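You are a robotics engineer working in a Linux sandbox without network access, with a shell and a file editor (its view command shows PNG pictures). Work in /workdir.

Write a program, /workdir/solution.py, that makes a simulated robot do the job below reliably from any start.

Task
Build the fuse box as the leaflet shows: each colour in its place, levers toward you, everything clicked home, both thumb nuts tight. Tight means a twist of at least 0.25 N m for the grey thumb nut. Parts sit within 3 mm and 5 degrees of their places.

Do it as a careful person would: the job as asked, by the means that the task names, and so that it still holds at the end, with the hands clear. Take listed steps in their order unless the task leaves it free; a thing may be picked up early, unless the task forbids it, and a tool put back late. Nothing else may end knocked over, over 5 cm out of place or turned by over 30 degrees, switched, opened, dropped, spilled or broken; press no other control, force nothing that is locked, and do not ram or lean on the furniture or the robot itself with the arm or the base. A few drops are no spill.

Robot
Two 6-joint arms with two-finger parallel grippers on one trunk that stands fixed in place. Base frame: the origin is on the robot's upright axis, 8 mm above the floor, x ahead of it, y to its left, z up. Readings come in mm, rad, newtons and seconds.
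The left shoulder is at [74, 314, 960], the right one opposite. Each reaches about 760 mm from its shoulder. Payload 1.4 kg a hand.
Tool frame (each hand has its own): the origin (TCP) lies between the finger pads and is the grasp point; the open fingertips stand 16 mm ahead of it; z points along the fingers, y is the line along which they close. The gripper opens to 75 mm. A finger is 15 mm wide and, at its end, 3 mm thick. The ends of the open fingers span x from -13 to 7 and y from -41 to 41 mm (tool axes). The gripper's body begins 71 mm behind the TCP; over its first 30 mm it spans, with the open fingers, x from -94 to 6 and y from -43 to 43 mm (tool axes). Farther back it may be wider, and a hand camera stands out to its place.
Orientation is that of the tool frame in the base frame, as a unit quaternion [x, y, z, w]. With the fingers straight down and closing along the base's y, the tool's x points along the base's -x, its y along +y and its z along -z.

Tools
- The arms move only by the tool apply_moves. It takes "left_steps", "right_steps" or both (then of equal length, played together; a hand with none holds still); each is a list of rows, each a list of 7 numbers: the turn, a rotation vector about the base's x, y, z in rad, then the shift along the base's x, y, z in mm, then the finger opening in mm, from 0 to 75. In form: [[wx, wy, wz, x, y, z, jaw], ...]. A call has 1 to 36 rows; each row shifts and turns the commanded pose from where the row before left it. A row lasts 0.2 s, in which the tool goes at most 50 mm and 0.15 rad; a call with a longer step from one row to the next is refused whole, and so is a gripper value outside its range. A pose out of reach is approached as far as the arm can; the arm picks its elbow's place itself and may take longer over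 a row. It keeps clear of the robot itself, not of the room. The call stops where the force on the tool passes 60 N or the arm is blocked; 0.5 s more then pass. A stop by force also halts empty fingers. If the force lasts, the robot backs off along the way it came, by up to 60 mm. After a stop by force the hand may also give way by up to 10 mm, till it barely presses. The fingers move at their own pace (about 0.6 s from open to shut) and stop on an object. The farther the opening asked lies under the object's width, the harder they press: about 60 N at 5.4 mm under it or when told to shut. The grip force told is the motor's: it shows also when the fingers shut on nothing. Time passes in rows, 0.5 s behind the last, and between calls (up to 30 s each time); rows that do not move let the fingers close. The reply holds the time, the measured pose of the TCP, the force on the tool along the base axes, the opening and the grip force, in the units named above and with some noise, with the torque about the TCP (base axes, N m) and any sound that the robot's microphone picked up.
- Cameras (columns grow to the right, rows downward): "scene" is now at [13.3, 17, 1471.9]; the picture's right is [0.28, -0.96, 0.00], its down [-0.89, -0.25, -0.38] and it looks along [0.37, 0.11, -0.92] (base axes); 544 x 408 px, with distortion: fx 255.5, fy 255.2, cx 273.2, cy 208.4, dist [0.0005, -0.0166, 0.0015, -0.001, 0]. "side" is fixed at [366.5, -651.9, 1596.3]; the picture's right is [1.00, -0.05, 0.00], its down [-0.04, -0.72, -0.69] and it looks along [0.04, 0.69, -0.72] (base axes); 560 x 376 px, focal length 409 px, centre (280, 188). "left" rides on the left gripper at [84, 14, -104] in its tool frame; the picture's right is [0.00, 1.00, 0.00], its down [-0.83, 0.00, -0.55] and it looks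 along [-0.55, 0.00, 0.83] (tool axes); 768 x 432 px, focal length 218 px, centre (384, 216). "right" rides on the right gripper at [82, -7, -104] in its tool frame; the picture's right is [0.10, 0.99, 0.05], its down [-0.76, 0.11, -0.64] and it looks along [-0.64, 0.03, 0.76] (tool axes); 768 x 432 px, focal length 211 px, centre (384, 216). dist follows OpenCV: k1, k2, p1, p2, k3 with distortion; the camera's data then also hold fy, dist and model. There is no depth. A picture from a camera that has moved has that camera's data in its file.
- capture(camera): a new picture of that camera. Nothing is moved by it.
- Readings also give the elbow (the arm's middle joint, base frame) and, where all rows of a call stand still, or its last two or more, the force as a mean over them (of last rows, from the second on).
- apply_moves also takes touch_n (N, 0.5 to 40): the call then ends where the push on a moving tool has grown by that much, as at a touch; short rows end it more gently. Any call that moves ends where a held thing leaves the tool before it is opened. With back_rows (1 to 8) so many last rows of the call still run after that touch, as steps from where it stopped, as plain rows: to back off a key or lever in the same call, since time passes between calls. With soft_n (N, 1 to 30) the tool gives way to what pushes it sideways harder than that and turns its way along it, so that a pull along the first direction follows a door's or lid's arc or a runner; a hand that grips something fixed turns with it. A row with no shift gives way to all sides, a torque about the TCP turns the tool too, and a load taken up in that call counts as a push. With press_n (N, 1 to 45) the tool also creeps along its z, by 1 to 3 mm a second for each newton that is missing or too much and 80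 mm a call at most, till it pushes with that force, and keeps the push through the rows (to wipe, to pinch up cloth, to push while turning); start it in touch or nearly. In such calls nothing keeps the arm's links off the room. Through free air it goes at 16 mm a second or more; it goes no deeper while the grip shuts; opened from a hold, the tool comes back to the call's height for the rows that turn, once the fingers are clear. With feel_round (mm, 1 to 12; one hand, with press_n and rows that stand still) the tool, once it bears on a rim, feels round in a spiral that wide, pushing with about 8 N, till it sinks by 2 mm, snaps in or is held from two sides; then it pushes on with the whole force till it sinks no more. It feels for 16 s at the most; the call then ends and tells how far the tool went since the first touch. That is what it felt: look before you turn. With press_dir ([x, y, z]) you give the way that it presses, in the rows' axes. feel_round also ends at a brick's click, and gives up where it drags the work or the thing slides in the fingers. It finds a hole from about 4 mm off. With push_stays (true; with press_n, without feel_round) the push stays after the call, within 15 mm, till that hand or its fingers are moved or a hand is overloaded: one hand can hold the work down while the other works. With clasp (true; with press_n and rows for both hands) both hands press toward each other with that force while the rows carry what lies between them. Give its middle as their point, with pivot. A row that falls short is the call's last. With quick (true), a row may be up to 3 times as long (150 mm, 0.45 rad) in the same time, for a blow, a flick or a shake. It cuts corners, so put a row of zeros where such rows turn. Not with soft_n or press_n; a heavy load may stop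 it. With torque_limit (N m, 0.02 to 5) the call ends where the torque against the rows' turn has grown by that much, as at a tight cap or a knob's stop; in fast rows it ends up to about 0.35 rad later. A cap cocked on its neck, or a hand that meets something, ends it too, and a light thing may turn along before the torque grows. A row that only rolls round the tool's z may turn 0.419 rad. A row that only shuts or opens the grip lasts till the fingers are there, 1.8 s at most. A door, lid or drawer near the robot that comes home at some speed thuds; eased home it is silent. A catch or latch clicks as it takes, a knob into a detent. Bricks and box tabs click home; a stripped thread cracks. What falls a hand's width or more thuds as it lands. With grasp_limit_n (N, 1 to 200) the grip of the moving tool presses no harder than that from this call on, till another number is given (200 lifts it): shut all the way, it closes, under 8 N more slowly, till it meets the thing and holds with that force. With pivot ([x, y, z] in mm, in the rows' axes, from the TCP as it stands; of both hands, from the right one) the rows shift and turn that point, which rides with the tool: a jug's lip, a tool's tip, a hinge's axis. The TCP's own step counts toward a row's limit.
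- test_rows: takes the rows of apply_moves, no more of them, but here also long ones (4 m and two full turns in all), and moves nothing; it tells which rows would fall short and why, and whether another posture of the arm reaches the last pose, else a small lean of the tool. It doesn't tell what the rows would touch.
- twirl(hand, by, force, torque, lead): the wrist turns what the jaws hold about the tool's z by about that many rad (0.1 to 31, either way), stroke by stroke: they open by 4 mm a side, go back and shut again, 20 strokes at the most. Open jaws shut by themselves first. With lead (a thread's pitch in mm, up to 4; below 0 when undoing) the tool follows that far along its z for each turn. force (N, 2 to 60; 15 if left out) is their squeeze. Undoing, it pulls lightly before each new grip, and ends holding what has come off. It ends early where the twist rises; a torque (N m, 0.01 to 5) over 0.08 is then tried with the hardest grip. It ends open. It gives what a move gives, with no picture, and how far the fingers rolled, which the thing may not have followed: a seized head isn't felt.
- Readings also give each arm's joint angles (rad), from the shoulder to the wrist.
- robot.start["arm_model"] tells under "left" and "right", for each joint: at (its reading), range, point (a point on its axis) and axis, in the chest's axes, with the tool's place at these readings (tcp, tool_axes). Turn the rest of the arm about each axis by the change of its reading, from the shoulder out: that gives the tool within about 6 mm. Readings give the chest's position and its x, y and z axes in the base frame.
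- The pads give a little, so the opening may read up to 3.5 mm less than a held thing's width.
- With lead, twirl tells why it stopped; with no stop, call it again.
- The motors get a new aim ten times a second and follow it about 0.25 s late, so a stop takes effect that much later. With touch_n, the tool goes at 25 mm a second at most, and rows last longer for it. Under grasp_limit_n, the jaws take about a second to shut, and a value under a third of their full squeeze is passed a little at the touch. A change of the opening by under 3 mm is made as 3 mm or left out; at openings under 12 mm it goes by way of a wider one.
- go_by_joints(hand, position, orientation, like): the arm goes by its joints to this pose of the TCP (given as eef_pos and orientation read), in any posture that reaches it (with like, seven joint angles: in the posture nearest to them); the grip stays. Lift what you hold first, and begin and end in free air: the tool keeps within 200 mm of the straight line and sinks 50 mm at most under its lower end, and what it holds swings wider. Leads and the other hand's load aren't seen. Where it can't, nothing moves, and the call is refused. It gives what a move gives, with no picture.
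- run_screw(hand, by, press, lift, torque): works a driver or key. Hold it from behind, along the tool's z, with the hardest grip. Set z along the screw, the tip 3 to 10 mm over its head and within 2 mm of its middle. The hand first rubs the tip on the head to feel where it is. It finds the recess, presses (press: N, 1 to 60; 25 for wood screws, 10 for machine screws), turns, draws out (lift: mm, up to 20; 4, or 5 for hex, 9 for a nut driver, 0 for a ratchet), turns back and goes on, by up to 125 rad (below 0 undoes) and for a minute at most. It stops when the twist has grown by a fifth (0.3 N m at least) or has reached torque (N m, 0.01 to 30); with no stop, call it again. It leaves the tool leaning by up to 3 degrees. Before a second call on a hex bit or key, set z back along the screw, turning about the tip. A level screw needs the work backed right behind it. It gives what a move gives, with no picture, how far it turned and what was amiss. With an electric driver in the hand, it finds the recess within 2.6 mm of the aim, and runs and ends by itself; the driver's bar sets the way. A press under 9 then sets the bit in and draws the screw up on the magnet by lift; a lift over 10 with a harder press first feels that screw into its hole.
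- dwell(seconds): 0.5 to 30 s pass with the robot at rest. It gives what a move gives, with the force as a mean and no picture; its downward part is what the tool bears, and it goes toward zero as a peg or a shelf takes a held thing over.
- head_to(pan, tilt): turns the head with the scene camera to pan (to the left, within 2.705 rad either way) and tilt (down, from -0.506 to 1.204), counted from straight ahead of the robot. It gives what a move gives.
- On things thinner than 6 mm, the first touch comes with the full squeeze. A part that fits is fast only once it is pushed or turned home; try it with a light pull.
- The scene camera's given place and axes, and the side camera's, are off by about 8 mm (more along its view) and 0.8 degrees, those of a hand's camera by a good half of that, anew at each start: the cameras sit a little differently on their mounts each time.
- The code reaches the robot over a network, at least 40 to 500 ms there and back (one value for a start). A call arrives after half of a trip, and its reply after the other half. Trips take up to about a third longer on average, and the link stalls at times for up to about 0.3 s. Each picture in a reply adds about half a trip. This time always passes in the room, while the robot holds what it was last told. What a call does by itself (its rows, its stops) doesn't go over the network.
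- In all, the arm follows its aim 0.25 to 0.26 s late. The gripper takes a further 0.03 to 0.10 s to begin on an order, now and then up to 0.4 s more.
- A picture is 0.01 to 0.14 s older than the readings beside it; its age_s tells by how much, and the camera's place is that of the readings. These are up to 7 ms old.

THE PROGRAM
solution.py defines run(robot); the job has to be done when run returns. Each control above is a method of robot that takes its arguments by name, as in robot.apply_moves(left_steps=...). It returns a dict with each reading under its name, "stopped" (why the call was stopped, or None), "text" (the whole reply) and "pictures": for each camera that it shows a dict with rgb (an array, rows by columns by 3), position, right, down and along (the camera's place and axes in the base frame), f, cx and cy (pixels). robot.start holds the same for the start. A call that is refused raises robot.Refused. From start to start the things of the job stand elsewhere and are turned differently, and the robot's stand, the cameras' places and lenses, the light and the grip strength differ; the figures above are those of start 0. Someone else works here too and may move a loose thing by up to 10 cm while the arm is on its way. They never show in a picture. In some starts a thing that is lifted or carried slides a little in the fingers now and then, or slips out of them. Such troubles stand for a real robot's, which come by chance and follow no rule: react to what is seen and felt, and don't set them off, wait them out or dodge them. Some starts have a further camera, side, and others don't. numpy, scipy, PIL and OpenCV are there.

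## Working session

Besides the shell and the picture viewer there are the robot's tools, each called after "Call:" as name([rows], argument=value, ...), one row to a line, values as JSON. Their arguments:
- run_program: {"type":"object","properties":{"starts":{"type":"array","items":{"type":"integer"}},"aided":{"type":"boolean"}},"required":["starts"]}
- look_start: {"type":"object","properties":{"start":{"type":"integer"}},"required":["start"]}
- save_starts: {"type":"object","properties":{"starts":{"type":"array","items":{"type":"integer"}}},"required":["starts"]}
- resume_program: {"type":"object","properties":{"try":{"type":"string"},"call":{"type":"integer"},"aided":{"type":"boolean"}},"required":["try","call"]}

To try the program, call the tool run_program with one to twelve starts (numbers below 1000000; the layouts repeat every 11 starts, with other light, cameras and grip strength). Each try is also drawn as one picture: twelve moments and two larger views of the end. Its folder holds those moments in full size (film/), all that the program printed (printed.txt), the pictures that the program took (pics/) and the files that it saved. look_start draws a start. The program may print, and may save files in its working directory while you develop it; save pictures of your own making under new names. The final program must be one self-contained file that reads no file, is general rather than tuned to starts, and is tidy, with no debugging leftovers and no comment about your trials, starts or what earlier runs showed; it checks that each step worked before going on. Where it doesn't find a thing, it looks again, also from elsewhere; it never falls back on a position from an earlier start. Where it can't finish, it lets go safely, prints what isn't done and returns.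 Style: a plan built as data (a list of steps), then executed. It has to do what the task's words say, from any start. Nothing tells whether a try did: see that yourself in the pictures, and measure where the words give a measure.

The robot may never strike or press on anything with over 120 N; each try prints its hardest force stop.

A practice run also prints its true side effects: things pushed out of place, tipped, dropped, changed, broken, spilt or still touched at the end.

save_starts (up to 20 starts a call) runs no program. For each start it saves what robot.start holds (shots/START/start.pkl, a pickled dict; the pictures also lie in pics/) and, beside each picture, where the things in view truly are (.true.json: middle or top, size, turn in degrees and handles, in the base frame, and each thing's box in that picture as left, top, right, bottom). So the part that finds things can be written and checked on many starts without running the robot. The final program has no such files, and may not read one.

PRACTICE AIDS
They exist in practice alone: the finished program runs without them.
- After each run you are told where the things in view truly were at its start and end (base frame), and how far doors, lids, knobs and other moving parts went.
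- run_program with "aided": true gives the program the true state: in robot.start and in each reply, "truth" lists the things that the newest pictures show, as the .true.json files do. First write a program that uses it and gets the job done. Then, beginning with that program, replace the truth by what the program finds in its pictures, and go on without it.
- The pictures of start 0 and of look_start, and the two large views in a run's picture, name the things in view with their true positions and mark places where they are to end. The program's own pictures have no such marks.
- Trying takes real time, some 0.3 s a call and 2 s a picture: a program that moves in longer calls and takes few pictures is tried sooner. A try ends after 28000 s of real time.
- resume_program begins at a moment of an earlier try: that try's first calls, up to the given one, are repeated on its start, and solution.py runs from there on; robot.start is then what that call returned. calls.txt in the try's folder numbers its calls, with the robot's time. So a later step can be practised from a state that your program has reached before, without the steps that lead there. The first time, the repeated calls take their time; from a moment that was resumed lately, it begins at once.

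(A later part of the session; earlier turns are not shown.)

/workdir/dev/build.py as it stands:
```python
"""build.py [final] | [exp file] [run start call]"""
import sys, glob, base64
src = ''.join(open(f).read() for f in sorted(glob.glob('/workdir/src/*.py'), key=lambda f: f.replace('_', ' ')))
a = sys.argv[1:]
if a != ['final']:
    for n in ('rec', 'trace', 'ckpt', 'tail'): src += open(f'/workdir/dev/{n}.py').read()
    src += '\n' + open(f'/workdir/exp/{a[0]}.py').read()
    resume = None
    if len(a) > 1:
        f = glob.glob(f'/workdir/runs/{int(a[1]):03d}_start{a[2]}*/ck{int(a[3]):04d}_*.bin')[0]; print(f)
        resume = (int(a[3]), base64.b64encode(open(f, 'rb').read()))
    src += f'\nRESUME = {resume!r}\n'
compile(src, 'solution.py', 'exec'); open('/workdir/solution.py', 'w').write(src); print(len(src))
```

```bash
cd /workdir && cat dev/mock.py dev/trace.py dev/ckpt.py dev/tail.py; (OMP_NUM_THREADS=1 timeout 500 python3 dev/runmock.py 13 19 13_6 | cut -c1-200)
```

```text
class Mock:
    class Refused(Exception): pass
    def __init__(s,st,layout):
        s.start=dict(shot(st)); s.rng=np.random.default_rng(st); s.calls=0; s.pics=0; s.clock=0
        s.aim={h:reading_pose(s.start,h) for h in SIDES}; s.at=dict(s.aim); s.w={h:75. for h in SIDES}; s.held={h:None for h in SIDES}
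        s.mount={h:inv(s.aim[h])@View(s.start['pictures'][h]).told for h in SIDES}
        s.scale,s.B=layout['scale'],layout['board']; s.sh={k:Shape(KINDS[k].solids,s.scale) for k in KINDS}
        s.things=[[k,T.copy()] for k,T in layout['parts']]
        s.fixed=[(s.sh['board'],s.B),(s.sh['base'],s.B),(Shape(table_model()),s.B),(Shape(leaflet_model(208,'white')),s.B@layout.get('leaflet',shift(-45,240,TABLE_Z)))]
    def true(s,h):
        a=Arm(None,h); a.read(joints(h,s.at[h])[0]); return a.pose
    def reply(s,text=''):
        r=dict(stopped=None,text=text,clock=s.clock,pictures={})
        for h in SIDES:
            r.update({h+'_eef_pos':s.at[h][:3,3].round(1),h+'_orientation':Rotation.from_matrix(s.at[h][:3,:3]).as_quat().round(3),h+'_gripper_width':s.w[h],h+'_wrist_force':np.zeros(3),h+'_mean force':np.zeros(3),h+'_ft_torque':np.zeros(3),h+'_grasp_force':0})
        return r
    def head_to(s,**k): return s.reply()
    def apply_moves(s,left_steps=None,right_steps=None,**kw):
        s.calls+=1; text=''
        for h,rows in zip(SIDES,(left_steps,right_steps)):
            if not rows: continue
            assert len(rows)<=36; s.clock+=.2*len(rows)+.7; moved=False
            for r in rows:
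                r=np.array(r); assert np.linalg.norm(r[:3])<=.15 and np.linalg.norm(r[3:6])<=50 and 0<=r[6]<=75,r
                s.aim[h]=nudge(s.aim[h],np.roll(r[:6],3)); moved|=abs(r[:6]).max()>1e-6
                if joints(h,s.aim[h])[1]<-1: text='out of reach'
            if moved: s.at[h]=nudge(s.aim[h],s.rng.normal(size=6)*spread(.4,.12))
            jaw=rows[-1][6]; T=s.true(h)
            if s.held[h]:
                s.held[h][0][1]=T@s.held[h][1]
                if jaw>s.w[h]: s.held[h]=None; s.w[h]=jaw
            else:
                if jaw<s.w[h]:
                    g=np.mgrid[-6:7:1.5,-s.w[h]/2:s.w[h]/2:.2,2:15:.7].reshape(3,-1).T
                    for t in s.things:
                        if np.linalg.norm(t[1][:3,3]-T[:3,3])>160: continue
                        m=s.sh[t[0]].depth(apply(inv(t[1])@T,g))>0
                        if m.any():
                            rel=inv(T)@t[1]; k=abs(rel[1,:3]).argmax(); c=g[m].mean(0)
                            if t[0]!='nut': rel=shift(c)@pose(Rotation.align_vectors([[0,1,0]],[rel[:3,k]*np.sign(rel[1,k])])[0].as_matrix())@shift(-c)@rel
                            y=g[s.sh[t[0]].depth(apply(inv(rel),g))>0,1]; rel=shift(0,-(y.max()+y.min())/2,0)@rel
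                            s.held[h]=(t,rel); t[1]=T@rel; jaw=np.ptp(y); break
                s.w[h]=jaw
        for t in s.things:
            for step in PLAN:
                S=s.B@shift(np.array(step.place)*s.scale); d=(inv(S)@t[1])[:3]@[*s.sh[t[0]].middle,1]-s.sh[t[0]].middle
                if step.kind==t[0] and np.linalg.norm(d[:2])<3:
                    if step.snaps and d[2]<1.5 and len(t)<3: t.append(1); text='heard: snap'
                    if not any(x and x[0] is t for x in s.held.values()): t[1]=raised(t[1],-d[2])
        r=s.reply(text)
        if 'torque_limit' in kw:
            s.strokes=getattr(s,'strokes',0)+1
            if s.strokes%3==0: r['stopped']='torque'
        if kw.get('grasp_limit_n'): s.hard=kw['grasp_limit_n']==200
        for h in SIDES:
            if getattr(s,'hard',0) and s.held[h] and s.held[h][0][0]=='nut' and not kw: r[h+'_ft_torque']=np.array([0,0,.5])
        return r
    def capture(s,camera):
        s.pics+=1; p=dict(s.start['pictures'][camera]); p['dist']=None; v=View(p)
        if camera in SIDES:
            P=s.at[camera]@s.mount[camera]; p.update(position=P[:3,3],right=P[:3,0],down=P[:3,1],along=P[:3,2]); v.pose=s.true(camera)@s.mount[camera]
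        items=s.fixed+[(s.sh[k],T) for k,T,*_ in s.things]+[(Shape(fingers_model(s.w[h],range(3))+palm_model(s.w[h])),s.true(h)) for h in SIDES]
        p['rgb']=np.clip(Drawing(v,items).rgb,0,255).astype(np.uint8)
        return dict(stopped=None,text='',pictures={camera:p})

import time as _time
_TR = [None]
def log(*a):
    if _TR[0] is None: print(*a, flush=True)
    else: _TR[0].write(' '.join(map(str, a)) + '\n'); _TR[0].flush()
def _kit(W,T): return inv(W.base.pose)@T
def _fmt(T): return f"{T[:3,3].round(1).tolist()} {np.degrees(rotvec(T)).round(1).tolist()}".replace(', ',',')
def _trace():
    def wrap(name):
        f=getattr(Fitter,name)
        def g(self,part,leg,*a):
            W=self.world; s=f"[{getattr(self.robot,'n',0)}] {part.kind} {name} c{leg.cost:.1f}"
            if leg.hand and leg.grasp is not None:
                G=grasps_of(part.kind,W.scale).poses[leg.grasp]; s+=f" {leg.hand.side[0]} at{(G@[*PAD_MIDDLE,1])[:3].round().astype(int).tolist()} y{'xyz'[abs(G[:3,1]).argmax()]} z{G[:3,2].round(1).tolist()} sl{leg.slant} lean{np.degrees(np.arccos(-(leg.pose@G)[2,2])):.0f}"
            if name in('lay','drag'): s+=f" {leg.pose[:2,3].round().tolist()}"
            log(s.replace(', ',',')); r=f(self,part,leg,*a)
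            if name=='fit' and part.rel is not None:
                D=min((inv(self.seat(a[0]))@part.pose@t for t in KINDS[part.kind].twins),key=lambda D:apart(D,np.eye(4))[1]); log('   off',_fmt(D),f'sup {part.support:.2f} base',_fmt(W.base.rel))
            return r
        setattr(Fitter,name,g)
    for n in ('pick','lay','hand_over','fit','drag'):
        if hasattr(Fitter,n): wrap(n)
_trace()

import pickle, io, zlib, base64, traceback
class _P(pickle.Pickler):
    def persistent_id(s, o):
        if isinstance(o, type) and globals().get(o.__name__) is o and o is not Rotation: return o.__name__
        if type(o).__name__ in ('Rec', 'Mock'): return 'ROBOT'
def dump_state(F):
    b = io.BytesIO(); _P(b).dump(F); return zlib.compress(b.getvalue(), 1)
def load_state(data, robot=None):
    class U(pickle.Unpickler):
        def persistent_load(s, i): return robot if i == 'ROBOT' else globals()[i]
    F = U(io.BytesIO(zlib.decompress(data))).load()
    for t in F.world.things: t.shape = Shape(KINDS[t.kind].solids, F.world.scale)
    F.world.trunk = Shape(trunk_model())
    for t in F.world.things:
        if not hasattr(t, 'doubts'): t.doubts = np.array([-.2]); t.grip_width = t.parent.width if isinstance(t.parent, Hand) else None
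    F.fitted = {p: min((s for s in PLAN if s.kind == o.kind), key=lambda s: np.linalg.norm(np.subtract(s.place, o.place))) for p, o in F.fitted.items()}
    return F

def _hooks():
    look = Crew.look
    def look2(self, hand, *a, **k):
        v = look(self, hand, *a, **k); W = self.world
        self.robot.note(cam=v.pose, gain=hand.gain, palette=hand.palette, scale=W.scale, leaflet=W.leaflet_rel,
                        things=[(t.kind, t.pose, t.shown, t.support, getattr(t.parent, 'side', None)) for t in W.known()],
                        hands={h.side: (h.pose, h.width) for h in self.hands})
        return v
    Crew.look = look2
    def wrap(name):
        f = getattr(Fitter, name)
        def g(self, *a, **k):
            open(f'ck{self.robot.n - 1:04d}_{name}.bin', 'wb').write(dump_state(self))
            return f(self, *a, **k)
        setattr(Fitter, name, g)
    for n in CHECKPOINTS:
        if hasattr(Fitter, n): wrap(n)
CHECKPOINTS = ('pick', 'lay', 'hand_over', 'fit', 'tighten', 'push_home', 'drag')
_hooks()
_run = run
import builtins
_R = [None]
def print(*a, **k):
    log(f'[{_R[0].n}] !!', *a)
def say(*a):
    log('##', *a); builtins.print(*a)
def run(robot):
    R = Rec(robot); t = _time.process_time(); _TR[0] = open('trace.txt', 'w'); _R[0] = R
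    try:
        if RESUME:
            R.n = RESUME[0] + 1; F = load_state(base64.b64decode(RESUME[1]), R)
        else:
            F = Fitter(R); F.survey(); open(f'ck{R.n - 1:04d}_survey.bin', 'wb').write(dump_state(F))
            log('missing', [p.kind for p in F.world.parts if p.rel is None], f'scale {F.world.scale:.3f}')
        experiment(F)
    except BaseException:
        say(traceback.format_exc()[-700:])
    say(f'calls {R.n} cpu {_time.process_time() - t:.0f}'); R.flush()
def layout(F):
    T=[t for e in F.robot.log for t in e['r'].get('truth',[]) if 'cover' in t['name']]
    C={0:(619,-78),1:(624,-45),3:(555,-375),6:(665,-181),8:(601,-93)}
    return min(C,key=lambda k:np.linalg.norm(np.array(T[0]['centre'][:2])-C[k]))
[0] blue busbar pick c17.0 l at[48,0,10] yy z[-0.3,0.0,-1.0] sl-20 lean15
[0] blue busbar fit c0.0
   off [-0.0,0.5,-0.0] [-0.0,0.0,-0.2] sup 0.76 base [-0.0,0.0,0.0] [0.0,0.0,0.0]
[0] brown busbar pick c12.6 l at[0,0,7] yy z[0.0,0.0,-1.0] sl20 lean1
[0] brown busbar fit c0.0
   off [0.0,0.6,0.0] [-0.0,0.0,-0.1] sup 0.74 base [0.0,0.0,0.0] [0.0,-0.0,-0.0]
[0] cover pick c24.2 r at[118,-12,55] yx z[0.0,-0.7,-0.7] sl0 lean45
[0] cover hand_over c0.0 l at[-118,-12,51] yx z[0.0,-0.0,-1.0] sl0.0 lean29
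[0] cover fit c0.2
   off [-0.7,0.2,0.0] [-0.0,0.1,-0.1] sup 0.69 base [-0.0,0.0,-0.0] [0.0,0.0,-0.0]
[0] strip pick c7.7 r at[-30,0,11] yy z[-0.5,0.0,-0.9] sl0 lean30
[0] strip fit c0.0
   off [-0.0,-0.0,0.0] [-0.0,-0.0,0.0] sup 0.82 base [0.0,0.0,0.0] [0.0,-0.0,-0.0]
[0] nut pick c2.2 l at[0,0,12] yy z[0.5,0.0,-0.9] sl0 lean26
[0] nut fit c0.0
push home [-5.2,0.2,4.3] [0.3,0.1,-6.0] 0.6259143931952664
   off [-2.8,-4.4,4.3] [0.1,0.3,-6.0] sup 0.63 base [0.0,0.0,-0.0] [0.0,-0.0,-0.0]
stroke left [510.  337.5] [-3.0,0.0,21.1] [0.0,170.0,0.0]
nut 0.0 [0. 0. 0.] [0. 0. 0.] 26.8 None [0.4,-0.2,0.5] [0.3,0.0,52.6] 0.68 [0.1,-0.0,-0.0] [-0.0,-0.0,-0.0]
nut 0.0 [0. 0. 0.] [0. 0. 0.] 26.6 None [0.4,-0.2,0.1] [-0.1,0.3,52.3] 0.68 [0.1,-0.0,-0.0] [-0.0,-0.0,0.0]
nut 0.0 [0. 0. 0.] [0. 0. 0.] 26.799999999999997 torque [0.3,-0.3,0.3] [0.3,-1.3,52.7] 0.75 [0.0,0.0,-0.0] [-0.0,-0.0,0.0]
final [0.5]
[0] nut pick c3.7 l at[0,0,12] yy z[-0.7,0.0,-0.7] sl0 lean38
[0] nut fit c0.0
push home [7.9,0.7,4.6] [0.1,2.1,-2.7] 0.45478916321133706
   off [0.7,-7.9,4.6] [2.1,-0.1,-2.7] sup 0.45 base [0.0,-0.0,-0.0] [-0.0,0.0,0.0]
stroke right [510.  427.5] [-6.1,0.0,19.1] [0.0,145.0,0.0]
nut 0.0 [0. 0. 0.] [0. 0. 0.] 26.6 None [1.2,-0.7,0.3] [-1.2,-1.2,-93.7] 0.62 [0.0,0.0,-0.0] [-0.0,0.0,0.0]
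nut 0.0 [0. 0. 0.] [0. 0. 0.] 27.0 None [1.0,-0.9,0.4] [-0.2,-0.2,-93.7] 0.63 [-0.0,-0.0,-0.0] [-0.0,0.0,0.0]
nut 0.0 [0. 0. 0.] [0. 0. 0.] 26.6 torque [0.9,-0.9,0.4] [-0.3,0.1,-93.6] 0.66 [-0.0,-0.0,-0.0] [-0.0,0.0,0.0]
final [0.5]
start 13_6 calls 189 pics 89 time 32
```

```bash
cd /workdir && python3 dev/build.py all 17 6 842 && sed -n 842,845p runs/017_start6/calls.txt | cut -c1-200
```

```text
/workdir/runs/017_start6/ck0842_fit.bin
583963
842 1424.0 s capture
843 1427.0 s apply_moves
844 1427.2 s capture
845 1429.0 s apply_moves
```

Call:
resume_program(try="017_start6", call=842, aided=true)

```text
start 6: the program ran to its end; ended at 3545 s after 1271 calls; force stops 0; side effects: none; picture: runs/018_start6/film.png
truly, at the start (base frame, mm): cable grommet middle [470.0, -217.0, 750.0], turned 25.0 degrees; cable grommet middle [501.0, -328.0, 750.0], turned -145.0 degrees; brown comb busbar middle [641.0, 88.0, 754.0], turned 93.0 degrees; blue comb busbar middle [682.0, 110.0, 756.0], turned -79.0 degrees; fuse box cover middle [665.0, -181.0, 771.0], turned 99.0 degrees; green earth bar middle [465.0, -131.0, 749.0], turned -58.0 degrees; residual current switch middle [601.0, 426.0, 759.0], turned -17.0 degrees; twenty amp breaker middle [366.0, 446.0, 778.0], turned 104.0 degrees; sixteen amp breaker middle [418.0, 238.0, 777.0], turned -115.0 degrees; ten amp breaker middle [522.0, 362.0, 777.0], turned 82.0 degrees; sixteen amp breaker middle [515.0, 255.0, 777.0], turned 110.0 degrees; twenty amp breaker middle [464.0, 405.0, 778.0], turned -82.0 degrees; ten amp breaker middle [512.0, 315.0, 777.0], turned 101.0 degrees; sixteen amp breaker middle [412.0, 290.0, 777.0], turned -87.0 degrees; two amp breaker middle [387.0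, 333.0, 776.0], turned 120.0 degrees; night rate contactor middle [345.0, 373.0, 750.0], turned -173.0 degrees
truly, at the end (base frame, mm): cable grommet middle [576.0, 128.0, 758.0], turned -81.0 degrees; cable grommet middle [589.0, 39.0, 758.0], turned -81.0 degrees; brown comb busbar middle [461.0, 65.0, 798.0], turned -82.0 degrees; blue comb busbar middle [541.0, 77.0, 798.0], turned -81.0 degrees; fuse box cover middle [500.0, 72.0, 797.0], turned -81.0 degrees; green earth bar middle [439.0, 62.0, 769.0], turned 99.0 degrees; residual current switch middle [488.0, 151.0, 788.0], turned -80.0 degrees; twenty amp breaker middle [492.0, 124.0, 788.0], turned -81.0 degrees; sixteen amp breaker middle [501.0, 71.0, 787.0], turned -82.0 degrees; ten amp breaker middle [498.0, 89.0, 787.0], turned -81.0 degrees; sixteen amp breaker middle [509.0, 18.0, 787.0], turned -82.0 degrees; twenty amp breaker middle [503.0, 53.0, 788.0], turned -81.0 degrees; ten amp breaker middle [506.0, 36.0, 787.0], turned -82.0 degrees; sixteen amp breaker middle [495.0, 107.0, 787.0], turned -81.0 degrees; two amp breaker middle [511.0, 0.0, 786.0], turned -82.0 degrees; night rate contactor middle [514.0, -17.0, 786.0], turned -82.0 degrees
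calls 2114 cpu 54
```

```bash
cd /workdir; cut -c1-190 runs/018_start6/trace.txt | head -70; wc -l runs/018_start6/trace.txt
```

```text
[843] blue busbar fit c4.4
[877] !! push home [-0.5,-0.6,0.7] [0.1,0.2,-0.2] 0.2796617586248363
   off [0.7,0.8,0.6] [-2.8,0.1,-0.0] sup 0.41 base [0.9,4.5,0.3] [-0.3,-0.0,-0.4]
[897] brown busbar pick c12.3 l at[0,0,7] yy z[0.0,0.0,-1.0] sl20 lean2
[907] brown busbar fit c0.0
[941] !! push home [0.2,-0.2,0.4] [0.0,0.1,-0.4] 0.35624326073707785
   off [0.2,-0.6,0.8] [-5.0,0.1,-0.3] sup 0.27 base [1.4,5.1,0.3] [-0.3,-0.0,-0.6]
[960] cover pick c25.1 r at[118,-31,55] yx z[0.0,-0.7,-0.7] sl0 lean45
[977] cover hand_over c0.0 l at[-118,-12,51] yx z[0.0,-0.0,-1.0] sl0.0 lean29
[999] cover fit c0.2
   off [-1.3,-0.9,-0.3] [0.3,-0.2,0.3] sup 0.52 base [1.3,5.2,0.3] [-0.3,0.0,-0.4]
[1028] strip pick c9.1 r at[0,0,7] yy z[0.0,0.0,-1.0] sl0 lean0
[1042] strip lay c0.0 [310.0,-100.0]
[1052] strip pick c1.9 l at[0,0,9] yy z[0.0,0.0,-1.0] sl0 lean1
[1065] strip fit c0.0
[1100] !! push home [-1.0,1.1,2.5] [0.1,-0.1,0.1] 0.5262151652025571
[1120] !! strip: the strip is not home
[1120] strip pick c3.4 l at[-30,0,9] yy z[0.0,0.0,-1.0] sl0 lean4
[1131] strip fit c0.0
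   off [-1.6,-0.6,0.8] [0.0,0.1,0.0] sup 0.41 base [0.7,5.1,0.3] [-0.2,0.0,-0.4]
[1161] nut pick c2.2 l at[0,0,12] yy z[0.5,0.0,-0.9] sl0 lean28
[1175] nut fit c0.0
   off [-0.2,-0.1,7.4] [-1.3,1.2,-0.0] sup 0.41 base [1.0,5.0,0.4] [-0.2,0.0,-0.4]
[1197] !! stroke left [510.  337.5] [-3.0,0.0,21.1] [0.0,170.0,0.0]
[1205] !! nut -0.04 [-0.03  0.01 -0.06] [ 8. -2.  0.] 25.8 stopped in row 7 (left hand): the torque grew by the amount asked; the commanded pose is now the measured one [-0.2,-0.8,7.1] [-2.0
[1327] !! final [0.03, 0.03, 0.02, 0.02, 0.04, 0.02, 0.02, 0.09, 0.06, 0.08, 0.01, 0.03, 0.08, 0.08, 0.02, 0.07, 0.04, 0.04, 0.06, 0.03, 0.02, 0.05, 0.05, 0.06, 0.05, 0.03, 0.11, 0.06, 0.04,
[1334] !! nut 0.03 [ 0.04 -0.13 -0.05] [-5.  1. -2.] 25.8 stopped in row 3 (left hand): the torque grew by the amount asked; the commanded pose is now the measured one [-0.2,-0.8,6.6] [-1.8,
[1455] !! final [0.05, 0.06, 0.02, 0.03, 0.08, 0.04, 0.04, 0.06, 0.02, 0.0, 0.0, 0.06, 0.04, 0.06, 0.08, 0.08, 0.04, 0.09, 0.08, 0.02, 0.03, 0.05, 0.04, 0.07, 0.02, 0.08, 0.03, 0.03, 0.0, 0.
[1463] !! nut -0.01 [-0.1  -0.04 -0.08] [-6.  3. -1.] 26.2 stopped in row 3 (left hand): the torque grew by the amount asked; the commanded pose is now the measured one [0.0,-0.8,6.1] [-2.8,
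[1585] !! final [0.08, 0.08, 0.06, 0.02, 0.03, 0.03, 0.06, 0.04, 0.01, 0.06, 0.04, 0.04, 0.04, 0.03, 0.02, 0.06, 0.09, 0.01, 0.08, 0.06, 0.06, 0.05, 0.08, 0.04, 0.06, 0.04, 0.02, 0.07, 0.07,
[1592] !! nut -0.03 [-0.05  0.04  0.02] [ 5. -0. -0.] 26.2 None [0.1,-0.9,5.6] [-2.8,2.2,58.8] 0.27 [0.3,5.2,0.4] [-0.2,0.0,-0.6]
[1601] !! nut 0.02 [-0.08  0.15  0.01] [5. 2. 0.] 25.8 None [0.2,-0.9,5.4] [-2.9,2.3,59.2] 0.26 [0.7,4.8,0.4] [-0.2,0.1,-0.7]
[1609] !! nut 0.01 [ 0.06 -0.04  0.06] [-5.  2. -0.] 25.8 None [0.1,-1.0,4.9] [-2.5,2.5,59.2] 0.25 [0.4,5.0,0.4] [-0.2,0.1,-0.7]
[1616] !! nut 0.0 [-0.07 -0.03  0.04] [ 5. -1. -0.] 26.2 None [0.2,-1.1,4.5] [-2.9,2.4,59.6] 0.28 [0.6,4.9,0.4] [-0.2,0.1,-0.7]
[1623] !! nut 0.0 [-0.13  0.03  0.02] [-2.  3.  1.] 25.8 None [0.3,-1.1,4.0] [-2.5,2.5,59.4] 0.28 [0.5,4.9,0.4] [-0.2,0.1,-0.7]
[1630] !! nut -0.01 [-0.23  0.08  0.03] [-4.  3.  0.] 25.5 None [0.3,-1.2,3.7] [-2.8,2.8,59.6] 0.29 [0.7,4.7,0.4] [-0.2,0.1,-0.8]
[1638] !! nut 0.0 [-0.07  0.16  0.04] [ 6. -1. -0.] 25.8 None [0.3,-1.2,3.1] [-2.8,2.2,59.7] 0.34 [0.7,4.8,0.4] [-0.2,0.1,-0.8]
[1645] !! nut 0.02 [-0.01  0.27  0.04] [ 6. -1. -1.] 25.8 None [0.4,-1.3,2.6] [-2.9,2.2,59.6] 0.3 [1.0,4.6,0.4] [-0.2,0.1,-0.8]
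[1652] !! nut -0.03 [-0.05  0.19  0.04] [ 7. -0.  1.] 25.8 None [0.5,-1.2,2.3] [-2.7,1.8,59.9] 0.29 [0.8,4.7,0.4] [-0.2,0.1,-0.8]
[1659] !! nut 0.0 [-0.11 -0.44  0.07] [-10.   3.   0.] 25.8 None [0.6,-1.2,1.8] [-2.6,1.5,60.0] 0.3 [1.2,4.7,0.3] [-0.1,0.1,-0.8]
[1666] !! nut 0.02 [0.16 0.1  0.02] [-2.  1. -0.] 25.8 None [0.5,-1.2,1.4] [-2.4,1.7,60.4] 0.3 [0.8,4.7,0.3] [-0.1,0.1,-0.8]
[1673] !! nut 0.02 [-0.03  0.24 -0.07] [ 6. -2.  2.] 25.8 stopped in row 20 (left hand): the torque grew by the amount asked; the commanded pose is now the measured one [0.6,-1.2,0.8] [-3.1,
[1691] !! final [0.12, 0.17, 0.2, 0.19, 0.29, 0.25, 0.26, 0.32, 0.34, 0.33, 0.38, 0.42]
[1694] nut pick c4.9 l at[0,0,17] yy z[-0.7,0.0,-0.7] sl0 lean43
[1705] nut fit c0.0
   off [0.0,0.1,7.6] [-0.4,-0.6,0.1] sup 0.31 base [0.6,5.8,0.4] [-0.1,0.1,-1.1]
[1730] !! stroke right [510.  427.5] [-6.1,0.0,19.1] [0.0,145.0,0.0]
[1739] !! nut -0.01 [-0.01  0.    0.06] [-5. -3. -4.] 25.8 None [0.2,-0.1,7.5] [0.3,-1.6,-90.8] 0.51 [0.8,5.9,0.4] [-0.1,0.1,-1.1]
[1747] !! nut -0.01 [-0.11  0.09  0.05] [-5. -3. -3.] 26.2 None [0.2,-0.2,7.3] [0.6,-1.4,-90.9] 0.47 [0.9,5.9,0.4] [-0.1,0.1,-1.2]
[1754] !! nut -0.08 [-0.1   0.05  0.06] [-5. -3. -4.] 26.2 None [0.2,-0.1,7.2] [0.6,-1.7,-90.9] 0.49 [1.0,5.8,0.4] [-0.1,0.1,-1.2]
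[1762] !! nut 0.05 [ 0.02 -0.03  0.05] [-6. -5. -6.] 25.8 None [0.1,-0.2,6.9] [0.6,-1.6,-91.0] 0.48 [1.2,5.7,0.4] [-0.1,0.1,-1.3]
[1770] !! nut 0.02 [-0.08 -0.07  0.04] [-5. -3.  0.] 26.2 None [0.1,-0.2,6.7] [0.5,-1.6,-90.9] 0.48 [1.0,5.6,0.4] [-0.1,0.2,-1.3]
[1778] !! nut -0.07 [ 0.08 -0.17  0.09] [-6. -5. -6.] 26.2 None [0.1,-0.2,6.5] [1.0,-1.3,-91.3] 0.46 [1.3,5.5,0.4] [-0.1,0.2,-1.3]
[1785] !! nut 0.02 [-0.12  0.06  0.03] [-4. -4. -4.] 25.8 None [0.1,-0.2,6.3] [1.1,-1.1,-91.5] 0.45 [1.5,5.5,0.4] [-0.1,0.2,-1.4]
[1793] !! nut -0.02 [-0.03  0.03  0.08] [-8. -6. -6.] 25.8 None [0.1,-0.3,6.0] [1.0,-1.1,-91.4] 0.46 [1.5,5.4,0.4] [-0.2,0.2,-1.4]
[1802] !! nut 0.02 [0.02 0.16 0.11] [9. 7. 0.] 26.2 None [0.1,-0.3,5.9] [1.0,-1.4,-91.0] 0.47 [1.5,5.3,0.4] [-0.2,0.2,-1.5]
[1809] !! nut 0.01 [-0.08  0.19 -0.01] [ 6.  4. -1.] 26.2 None [0.1,-0.2,5.7] [0.9,-1.4,-91.3] 0.44 [1.4,5.1,0.4] [-0.2,0.2,-1.5]
[1817] !! nut -0.02 [ 0.15 -0.13  0.05] [-6. -5. -4.] 25.8 None [0.1,-0.2,5.4] [0.8,-1.3,-91.0] 0.44 [1.6,5.1,0.4] [-0.2,0.2,-1.5]
[1824] !! nut 0.0 [-0.01 -0.09 -0.02] [-6. -4. -3.] 25.8 None [0.1,-0.2,5.2] [1.2,-1.3,-91.6] 0.46 [1.8,4.9,0.4] [-0.2,0.2,-1.6]
[1833] !! nut 0.04 [-0.07 -0.09  0.06] [-6. -3. -0.] 26.2 None [0.1,-0.3,4.9] [1.4,-1.2,-91.7] 0.51 [1.9,4.9,0.4] [-0.2,0.2,-1.6]
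[1840] !! nut 0.04 [ 0.05 -0.07  0.04] [-7. -5. -6.] 25.8 None [0.1,-0.3,4.7] [1.1,-1.5,-91.5] 0.47 [1.9,4.9,0.4] [-0.2,0.2,-1.6]
[1849] !! nut -0.04 [ 0.17 -0.19  0.06] [-6. -4. -2.] 25.8 None [0.1,-0.2,4.4] [1.2,-1.5,-91.7] 0.47 [1.9,4.8,0.4] [-0.2,0.2,-1.7]
[1856] !! nut 0.0 [ 0.17 -0.14  0.05] [-6. -4. -3.] 26.2 None [0.1,-0.2,4.3] [1.2,-1.3,-91.5] 0.47 [1.9,4.8,0.4] [-0.2,0.2,-1.7]
[1864] !! nut 0.03 [ 0.01 -0.13  0.05] [-7. -4. -0.] 26.2 None [0.1,-0.2,4.0] [1.2,-1.5,-91.4] 0.54 [2.1,4.6,0.4] [-0.2,0.2,-1.8]
[1871] !! nut -0.02 [-0.02 -0.16  0.07] [ 0.  0. -2.] 25.8 None [0.2,-0.1,3.8] [1.0,-2.0,-91.9] 0.48 [1.7,4.6,0.4] [-0.2,0.2,-1.8]
[1879] !! nut 0.0 [-0.07 -0.03  0.06] [-5. -3.  0.] 25.8 None [0.2,-0.2,3.6] [1.2,-1.8,-91.3] 0.52 [2.1,4.6,0.4] [-0.2,0.2,-1.8]
[1887] !! nut 0.0 [ 0.09 -0.1   0.02] [-6. -4. -3.] 26.2 None [0.2,-0.2,3.4] [1.2,-1.5,-91.3] 0.52 [2.2,4.5,0.4] [-0.2,0.2,-1.8]
[1894] !! nut -0.07 [-0.02 -0.02  0.08] [ 5.  4. -1.] 26.2 None [0.2,-0.2,3.2] [1.3,-1.6,-91.5] 0.5 [2.3,4.4,0.4] [-0.2,0.2,-1.9]
[1903] !! nut -0.07 [ 0.11 -0.16  0.13] [-11.  -7.  -2.] 25.8 None [0.3,-0.3,3.0] [1.3,-1.5,-91.6] 0.54 [2.5,4.5,0.4] [-0.2,0.2,-1.9]
[1911] !! nut -0.05 [ 0.17 -0.14  0.07] [-5. -4. -3.] 25.8 None [0.3,-0.3,2.7] [0.9,-1.6,-91.3] 0.5 [2.5,4.5,0.4] [-0.2,0.2,-2.0]
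83 runs/018_start6/trace.txt
```

View /workdir/runs/018_start6/film.png

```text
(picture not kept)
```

```bash
cd /workdir && tail -5 runs/018_start6/trace.txt | cut -c1-400; ./q "
L=loadlog(18,6); sounds(L); tcalls(L,884,896,'blue comb'); print(); tcalls(L,1080,1160,'strip')"
```

```text
[2083] !! nut -0.05 [ 0.08 -0.15  0.12] [-8. -5. -0.] 26.2 None [0.5,-0.3,1.2] [1.1,-1.9,-92.2] 0.5 [3.5,4.4,0.4] [-0.2,0.3,-2.1]
[2091] !! nut -0.06 [ 0.1  -0.1   0.03] [-5. -4. -0.] 26.2 None [0.5,-0.3,0.9] [1.6,-1.7,-92.2] 0.53 [3.6,4.4,0.3] [-0.2,0.3,-2.1]
[2098] !! nut 0.02 [0.11 0.08 0.41] [-4. -4. -0.] 25.8 None [0.5,-0.3,0.9] [1.6,-1.7,-92.4] 0.56 [3.6,4.4,0.4] [-0.2,0.3,-2.2]
[2111] !! final [0.17, 0.22, 0.37, 0.31, 0.4, 0.41, 0.5]
## calls 2114 cpu 54
[(1154, 'heard: snap'), (1204, 'stopped in row 7 (left hand): the torque grew by the amount '), (1333, 'stopped in row 3 (left hand): the torque grew by the amount '), (1462, 'stopped in row 3 (left hand): the torque grew by the amount '), (1672, 'stopped in row 20 (left hand): the torque grew by the amount'), (1924, 'stopped in row 4 (right hand): the torque grew by the amount'), (1999, 'stopped in row 3 (right hand): the torque grew by the amount')]
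 | [0,0,-4]F[-4,2,6] | [-5,6,-8]F[0,1,12] | [-3,5,-7]F[1,0,18] | [-3,5,-7]F[-2,1,22] | [-4,5,-7]F[-3,2,26] | [-5,6,-7]F[-3,2,27] | [-5,5,-6]F[-2,1,33] | [-5,5,-6]F[-6,3,38] | [-7,6,-6]F[-3,1,43] | [-6,5,-5]F[-7,3,49] | [42,-47,58]F[-2,2,6] | [0,0,25]F[0,0,-3]
896 capl b0.39

 | [0,0,-4]F[1,0,1] | [0,0,-3]F[5,-3,7] | [0,0,0]F[5,-4,6]
1083 capl est[-0.8,-43.7,75.1][1.0,0.1,-0.1] 246/0.49 b0.00 | [1,-3,-5]F[-3,2,10] | [-3,0,-5]F[-3,2,14] | [-3,0,-5]F[2,-2,21] | [-1,-2,-5]F[-2,1,24] | [-3,0,-5]F[-2,2,27] | [-3,0,-5]F[1,-2,29] | [-2,-2,-5]F[2,-1,35] | [-1,-1,-5]F[-1,0,40] | [-3,-1,-5]F[2,-2,46] | [0,-2,-2]F[3,-3,48] | [17,12,45]F[-6,5,4] | [0,0,2]F[-7,5,1] | [0,0,0]F[-6,4,1] w23.9 | [0,0,10]F[0,-1,0] | [0,0,9]F[0,0,-2]
1099 capl b0.17 | [0,0,0]F[4,-3,0] w0.0 | [-1,0,5]F[3,-2,-1]
1102 capl b0.57 | [1,3,-8]F[-8,3,0] | [0,0,-7]F[0,0,1]
1105 capl b0.55 | [0,0,-4]F[3,-1,6] | [1,3,-5]F[0,0,12] | [-1,4,-5]F[0,0,16] | [-1,3,-5]F[0,0,22] | [-1,3,-5]F[-2,1,25] | [-2,4,-5]F[-2,1,27] | [-2,3,-5]F[1,-1,31] | [-1,3,-5]F[1,0,36] | [0,4,-5]F[1,0,42] | [0,3,-5]F[-4,2,45] | [-3,4,-3]F[3,-1,53] | [10,-34,47]F[-3,2,4] | [0,0,25]F[1,-1,-2]
1119 capl b0.56 | [-6,28,-4]F[-1,1,0]
1121 capl b0.43 | [0,0,-8]F[2,-2,1]
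1123 capl b0.31 | [0,0,-14]F[-1,0,0]
1125 capl b0.30 | [-1,1,-2]F[-3,2,0] | [0,0,0]F[-1,0,0] w16.0 | [0,0,3]F[1,1,-1] | [0,0,12]F[-1,-1,-2]
1130 capl est[-1.7,-46.2,88.1][4.2,0.1,0.1] 201/0.41 b0.32 | [0,-2,-1]F[-4,2,0]
1132 capl est[1.8,-47.2,90.4][0.5,-0.0,-0.4] 223/0.40 b0.37 | [0,2,0]F[-2,0,0] | [0,0,-10]F[0,1,1] | [117,487,-128]F[-2,1,1]
1136 capr est[-0.6,-47.2,79.8][1.0,0.4,-0.2] 186/0.28 b0.63
1137 capl est[-0.6,-47.2,80.0][1.2,0.4,-0.3] 222/0.35 b0.32 | [0,0,-2]F[-4,3,1]
1139 capr est[0.0,-46.3,77.5][1.2,-0.0,0.0] 188/0.31 b0.63
1140 capl est[0.2,-46.0,77.9][1.4,-0.1,-0.0] 224/0.35 b0.31 | [0,0,0]F[-4,2,0] | [0,0,0]F[-4,1,0] | [0,0,0]F[-4,2,-2] | [0,0,-4]F[0,0,3] | [0,0,-3]F[2,-1,6] | [0,0,0]F[-4,2,5] | [0,0,-1]F[2,-2,7]
1148 capr est[-1.3,-48.5,74.4][0.0,-0.8,-0.0] 137/0.34 b0.63
1149 capl est[-1.6,-47.7,74.6][0.3,-0.8,0.1] 215/0.35 b0.24 | [-117,-489,128]F[-1,0,-2] | [-2,-1,-5]F[2,-1,11] | [0,-2,-5]F[2,-2,16] | [0,-2,-5]F[-2,1,20] | [-2,0,-4]F[-2,1,24]heard: snap | [5,5,18]F[2,-2,5] | [0,0,3]F[5,-5,2] | [0,0,0]F[-2,1,1] w23.9 | [0,0,10]F[1,-1,-2] | [0,0,9]F[-1,2,0]
1160 capl b0.38
```

```bash
cd /workdir && ls v | head -80; ./q "
L=loadlog(18,6)
best=[]
for e in L:
    if 'things' not in e: continue
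    T=e['things'][0][1]@e['leaflet']@turn('x',-30); c=apply(T,[0,0,150]); cam=e['cam']; l=apply(inv(cam),c)
    if l[2]>50 and abs(l[0]/l[2])<1.2 and abs(l[1]/l[2])<.6: best.append((round(np.linalg.norm(l)),e['n']))
print(sorted(best)[:20])"
```

```text
a.png
b.png
c.png
det1.png
det10.png
det3.png
det4.png
det6.png
det7.png
[(267, 902), (268, 900), (272, 898), (346, 1162), (346, 1695), (349, 1164), (349, 1174), (350, 1167), (351, 1697), (352, 1704), (354, 1699), (366, 883), (370, 879), (370, 896), (376, 962), (376, 965), (376, 970), (379, 976), (399, 1181), (399, 1185)]
```

```bash
cd /workdir && ./q "
L=loadlog(18,6)
ims=[]
for n in (902,1695):
    e=cap(L,n); v=eview(e); T=e['things'][0][1]@e['leaflet']@turn('x',-30)
    X,Z=np.meshgrid(np.arange(-210,210,.35),np.arange(296,0,-.35)); P=apply(T,np.dstack([X,0*X,Z]))
    px=v.project(P).astype(np.float32)-.5
    ims.append(np.clip(cv2.remap(v.rgb,px[...,0],px[...,1],cv2.INTER_CUBIC),0,255).astype(np.uint8))
sheet(ims,1,'a')"
```

```text
(no output)
```

View /workdir/v/a.png

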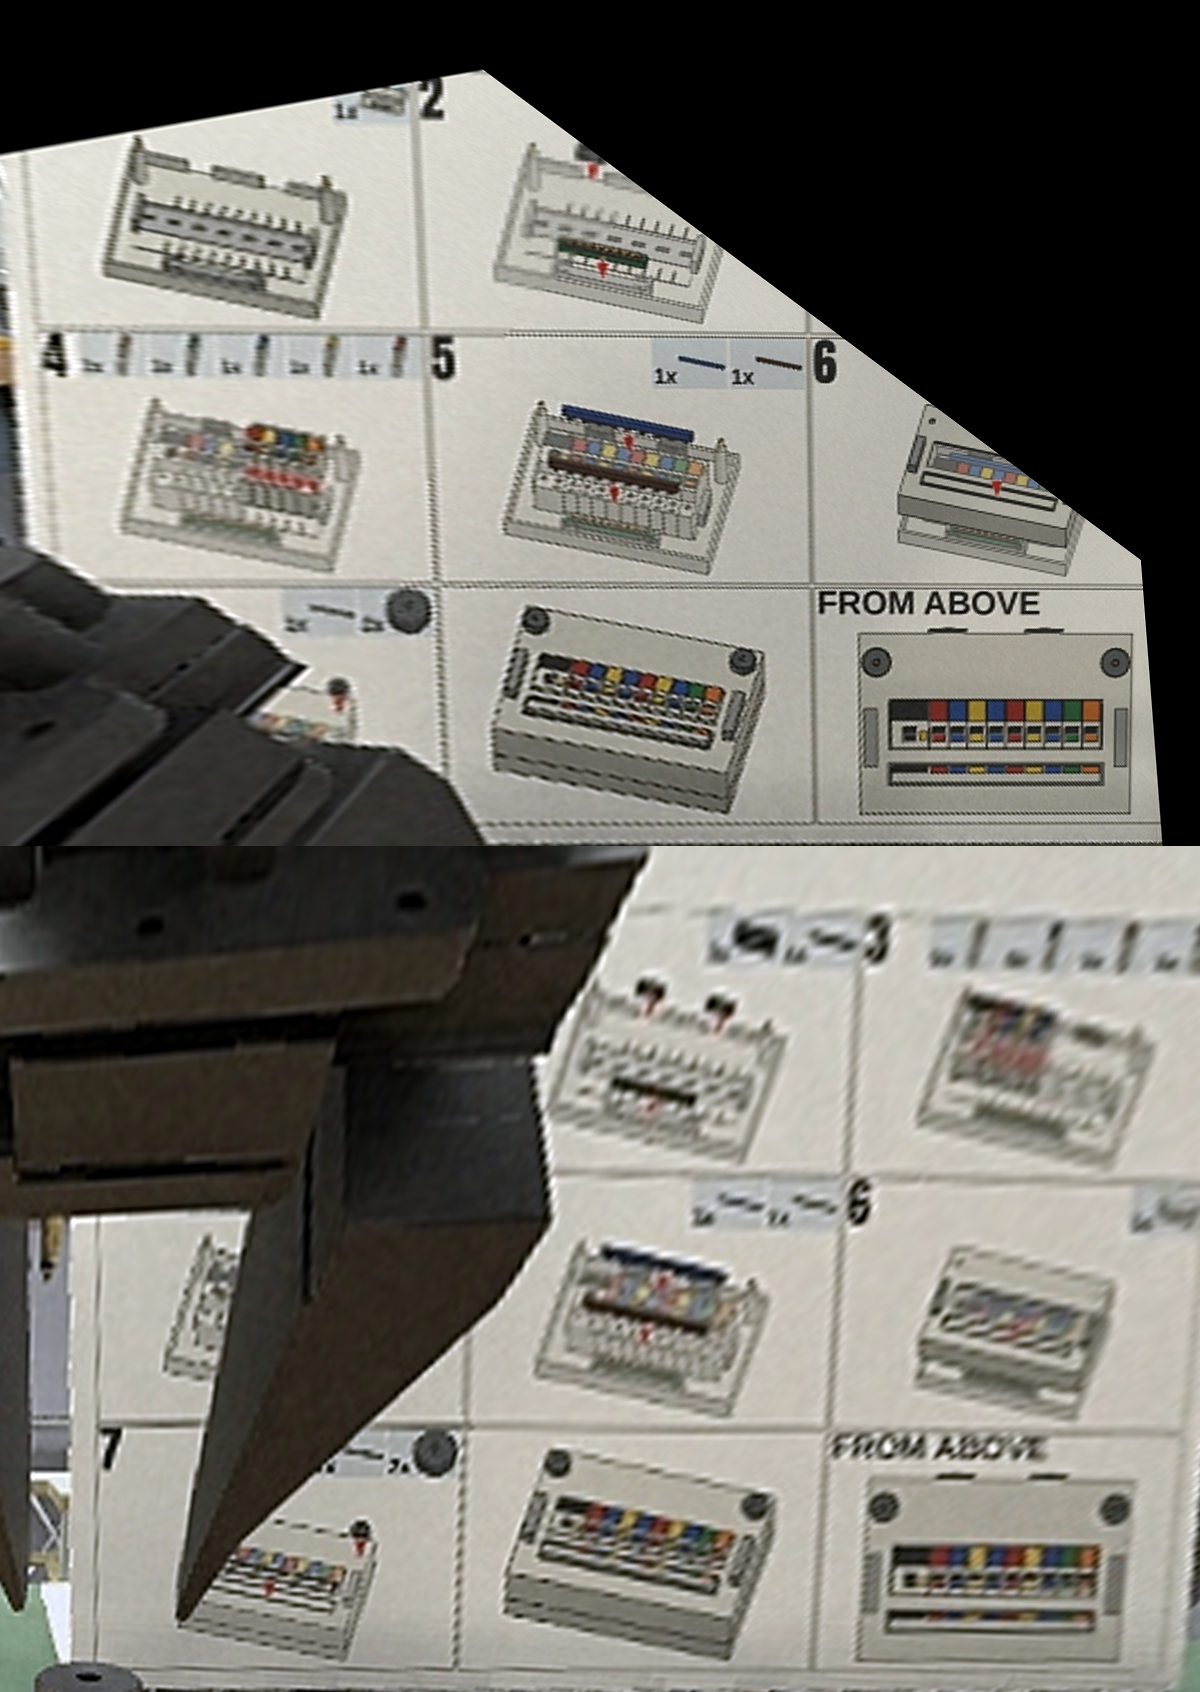

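```bash
cd /workdir && cp -r src bak/src_05 && cat dev/far.py; ./q "
sys.argv=['x']; exec(open('dev/runmock.py').read())
for a in '17_0 15_1 14_2 17_3 12_4 9_5 13_6 12_7 14_8 11_9 9_10'.split():
    F,M=mockup(a,13); W=F.world; B=inv(W.board.pose)
    print(a,'board',W.board.pose[:3,3].round(),round(np.degrees(rotvec(W.board.pose))[2]),'leaf',fmt(W.leaflet_rel),'roots',[apply(B,ROOT[s])[:2].round().tolist() for s in SIDES],round(W.scale,3))
    for p in W.parts:
        if p.rel is not None and (p.kind=='nut' or 'busbar' in p.kind):
            T=B@p.pose; print('   ',p.kind[:5],apply(B,p.centre).round(),'x',T[:3,0].round(2),'z',T[:3,2].round(2),[round(np.linalg.norm((p.centre-ROOT[s])[:2])) for s in SIDES])
"
```

```text
exec(open('/workdir/dev/lib.py').read())
class H:
    def __init__(s,side): s.side=side; s.arm=Arm(None,side)
    def reach(s,T): return joints(s.side,T,s.arm.bends(STRETCHED))
for st in map(int,sys.argv[1:]):
    C=pickle.load(open(f'/workdir/dev/c9_{st}.pkl','rb')); P=pickle.load(open(f'/workdir/dev/f9_{st}.pkl','rb')); B=C['board']; s=C['scale']
    for name in ('blue busbar','brown busbar'):
        K=[T for k,T in P if k==name]
        if not K: print(st,name,'missing'); continue
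        K=K[0]; T=B@K; n=unit(np.cross(UP,T[:3,0])); n*=np.sign(n[0])
        print(st,name,'kit',K[:3,3].round().tolist(),'yaw',round(np.degrees(np.arctan(K[1,0]/K[0,0]))),'teeth',(-K[:3,2]).round(1).tolist(),'line',[round((T[:3,3]-ROOT[h])@n) for h in SIDES],'foot',[round((ROOT[h]-T[:3,3])@np.cross(UP,n)) for h in SIDES])
        if abs(K[2,2])>.7: continue
        items=[(kshape(k,s),B@U) for k,U in P if k!=name and k not in ROW]+[(kshape('board',s),B),(kshape('base',s),C['base']),(Shape(table_model()),B),(Shape(leaflet_model(208,'white')),B@shift(-45,238,TABLE_Z))]
        rel=Relief(items,B); g=(apply(T,kshape(name,s).corners))[:,2].min(); g=B[2,3]+(TABLE_Z if K[1,3]>205 else BOARD_Z*s)
        a=np.cross(UP,n); out=[]
        for slant in (0,5,10,15):
          best=None
          for skew in sorted(range(-90,91,5),key=abs):
            poses=[];info=[]
            for sign in (-1,1):
              for pitch in range(-75,76,5):
                y=n*sign; z=-UP; R=np.c_[np.cross(y,z),y,z]; R=spin(n*pitch*DEG)@R; R=spin(-a*slant*DEG)@R; R=spin(UP*skew*DEG)@R
                for x in np.arange(-70,71,17.5):
                    tips=np.array([[u,v,TIP] for u in (-5.9,5.8) for v in (-13,13)])@R.T
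                    c=np.array([[-5.9,0,TIP],[5.8,0,TIP]])@R.T; c=c[c[:,2].argmin()]
                    p=T[:3,3]+x*a-c; p[2]=g+.7-tips[:,2].min(); poses.append(pose(R,p)); info.append((sign,pitch,x))
            poses=np.array(poses)
            for h in SIDES:
                q,m=H(h).reach(poses); ok=np.flatnonzero((m>10)&(np.sin(q[:,4])>.3))
                if len(ok):
                    ok=ok[np.isfinite(rel.cost(poses[ok],20))]
                    if len(ok):
                        i=ok[m[ok].argmax()]; best=(slant,skew,h,info[i][1],float(info[i][2]),round(m[i]),len(ok))
            if best: break
          out.append(best)
        print('    ',out)
17_0 board [477. 183. 742.] -76 leaf [-49.7, 237.1, -7.6] [-3.5, -0.2, -0.9] roots [[-211.0, -378.0], [373.0, -518.0]] 1.001
    blue  [-130.  157.   -1.] x [ 0.98 -0.19  0.01] z [-0.19 -0.98 -0.05] [541, 842]
    brown [ -9. 139.   9.] x [-0.96 -0.26  0.03] z [ 0.05 -0.08  1.  ] [555, 760]
    nut [-250.  158.    4.] x [-0.8  -0.59  0.03] z [-0.    0.06  1.  ] [537, 919]
    nut [103. 109.   6.] x [-0.49 -0.87  0.01] z [-0.03  0.03  1.  ] [579, 683]
15_1 board [458. 220. 742.] -81 leaf [-56.7, 244.5, -4.8] [-3.0, -0.1, 0.9] roots [[-141.0, -381.0], [451.0, -475.0]] 1.027
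    blue  [ 20. 190.  17.] x [1.   0.06 0.02] z [-0.02 -0.05  1.  ] [593, 792]
    brown [-176.  210.   -8.] x [ 1.    0.04 -0.03] z [-0.04  1.    0.03] [592, 928]
    nut [123. 120.   3.] x [-0.01 -1.    0.04] z [-0.02  0.04  1.  ] [566, 680]
    nut [-113.  151.    3.] x [ 0.82 -0.57  0.04] z [-0.02  0.04  1.  ] [533, 843]
14_2 board [452. 149. 752.] -76 leaf [-41.3, 229.5, -3.7] [1.8, 0.2, 1.5] roots [[-243.0, -342.0], [338.0, -490.0]] 1.02
    blue  [-241.  129.   -2.] x [1.   0.06 0.01] z [ 0.06 -1.   -0.02] [471, 848]
    brown [ -1. 136.  13.] x [1.   0.   0.03] z [-0.03 -0.02  1.  ] [536, 712]
    nut [-149.  180.    4.] x [ 0.    1.   -0.05] z [-0.03  0.05  1.  ] [531, 829]
    nut [110. 145.   3.] x [-0.77 -0.63  0.04] z [0.04 0.02 1.  ] [601, 675]
17_3 board [505. -78. 745.] -97 leaf [-31.0, 215.9, -4.1] [3.4, 0.4, -0.1] roots [[-319.0, -488.0], [276.0, -414.0]] 0.971
    blue  [ 18. 156.   1.] x [ 1.    0.03 -0.03] z [ 0.03 -1.    0.01] [728, 626]
    brown [ -1. 130.  11.] x [-1.   -0.01  0.02] z [ 0.02 -0.09  1.  ] [695, 610]
    nut [-231.  188.    8.] x [-0.96 -0.29 -0.06] z [-0.08  0.06  1.  ] [682, 787]
    nut [-188.  161.    8.] x [-0.01 -1.    0.04] z [0.04 0.04 1.  ] [662, 738]
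12_4 board [510.  11. 755.] -84 leaf [-53.3, 238.3, -7.4] [0.1, -0.3, -0.6] roots [[-335.0, -417.0], [262.0, -480.0]] 0.983
    blue  [ -0. 180.  12.] x [-1.  0. -0.] z [-0.  0.  1.] [684, 710]
    brown [ -0. 131.  11.] x [-1.   -0.01  0.01] z [0.01 0.03 1.  ] [642, 665]
    nut [-134.  189.    7.] x [-0.27 -0.96  0.01] z [-0.03  0.02  1.  ] [638, 777]
    nut [-253.  167.    7.] x [-0.92 -0.39 -0.01] z [-0.02  0.02  1.  ] [589, 827]
9_5 board [ 477. -110.  745.] -98 leaf [-54.4, 240.5, -10.6] [-0.7, -0.2, 0.8] roots [[-347.0, -470.0], [247.0, -387.0]] 0.959
    blue  [-17. 225. -10.] x [ 1.  0. -0.] z [ 0.   -1.   -0.07] [770, 666]
    brown [-57. 157.  -2.] x [1. 0. 0.] z [ 0.   -1.   -0.05] [691, 622]
    nut [-187.  183.    4.] x [ 0.34 -0.94  0.02] z [-0.05  0.    1.  ] [673, 717]
    nut [-214.  151.    4.] x [ 0.21 -0.98  0.03] z [-0.05  0.02  1.  ] [635, 708]
13_6 board [487.  71. 749.] -79 leaf [-47.9, 239.4, -7.6] [-3.6, -0.4, 0.5] roots [[-308.0, -373.0], [280.0, -491.0]] 1.031
    blue  [ -1. 186.  14.] x [ 1.   -0.02  0.01] z [-0.01  0.01  1.  ] [638, 733]
    brown [ 12. 147.   5.] x [-0.99  0.13 -0.02] z [-0.02  0.    1.  ] [611, 692]
    nut [-220.  150.    3.] x [-0.47  0.88 -0.05] z [0.03 0.07 1.  ] [530, 813]
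    nut [-235.  188.    4.] x [-0.99 -0.13  0.04] z [0.02 0.11 0.99] [566, 852]
12_7 board [471.  29. 748.] -86 leaf [-57.7, 235.8, -5.3] [-3.4, 0.2, -0.2] roots [[-297.0, -393.0], [302.0, -431.0]] 0.959
    blue  [129. 223.  -8.] x [-1.   -0.02  0.03] z [-0.02  1.    0.01] [748, 676]
    brown [ -0. 129.  10.] x [-1.  0. -0.] z [-0.   -0.04  1.  ] [600, 636]
    nut [-168.  162.    6.] x [ 0.56 -0.82  0.06] z [-0.03  0.05  1.  ] [570, 757]
    nut [-244.  169.    5.] x [ 0.48 -0.88  0.04] z [-0.02  0.04  1.  ] [564, 811]
14_8 board [449. 230. 756.] -83 leaf [-53.9, 229.5, -2.7] [1.0, 0.5, -0.7] roots [[-119.0, -378.0], [476.0, -453.0]] 1.015
    blue  [ -1. 186.  13.] x [-1.   -0.    0.01] z [ 0.01 -0.02  1.  ] [575, 797]
    brown [-43. 141.   7.] x [-0.97  0.24 -0.01] z [-0.    0.04  1.  ] [524, 789]
    nut [-260.  162.    5.] x [ 0.99 -0.1   0.03] z [-0.02  0.05  1.  ] [558, 959]
    nut [-171.  187.    5.] x [ 0.28  0.96 -0.02] z [-0.05  0.03  1.  ] [566, 910]
11_9 board [474. 218. 747.] -78 leaf [-43.8, 225.2, -8.4] [2.7, 0.0, -0.6] roots [[-164.0, -389.0], [424.0, -511.0]] 0.971
    blue  [ 43. 207.  -7.] x [-1.    0.02  0.  ] z [ 0.02  1.   -0.01] [631, 812]
    brown [ 32. 152.   1.] x [1.   0.09 0.  ] z [ 0.09 -1.    0.02] [576, 770]
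    nut [-224.  169.    5.] x [ 0.56 -0.83  0.01] z [-0.    0.01  1.  ] [561, 939]
    nut [-87. 171.   4.] x [ 0.01 -1.    0.02] z [-0.01  0.02  1.  ] [565, 852]
9_10 board [490.  23. 751.] -87 leaf [-20.8, 251.2, -9.2] [-3.1, 0.4, 0.5] roots [[-299.0, -415.0], [300.0, -446.0]] 1.022
    blue  [ -0. 189.  10.] x [-1.   -0.01  0.01] z [ 0.01 -0.01  1.  ] [675, 703]
    brown [-21. 138.   4.] x [ 0.96 -0.27  0.01] z [-0.04 -0.11  0.99] [620, 667]
    nut [-193.  172.    3.] x [ 0.6  -0.8   0.03] z [-0.02  0.02  1.  ] [597, 791]
    nut [-245.  184.    2.] x [-0.64 -0.77 -0.02] z [-0.03  0.    1.  ] [602, 833]
```

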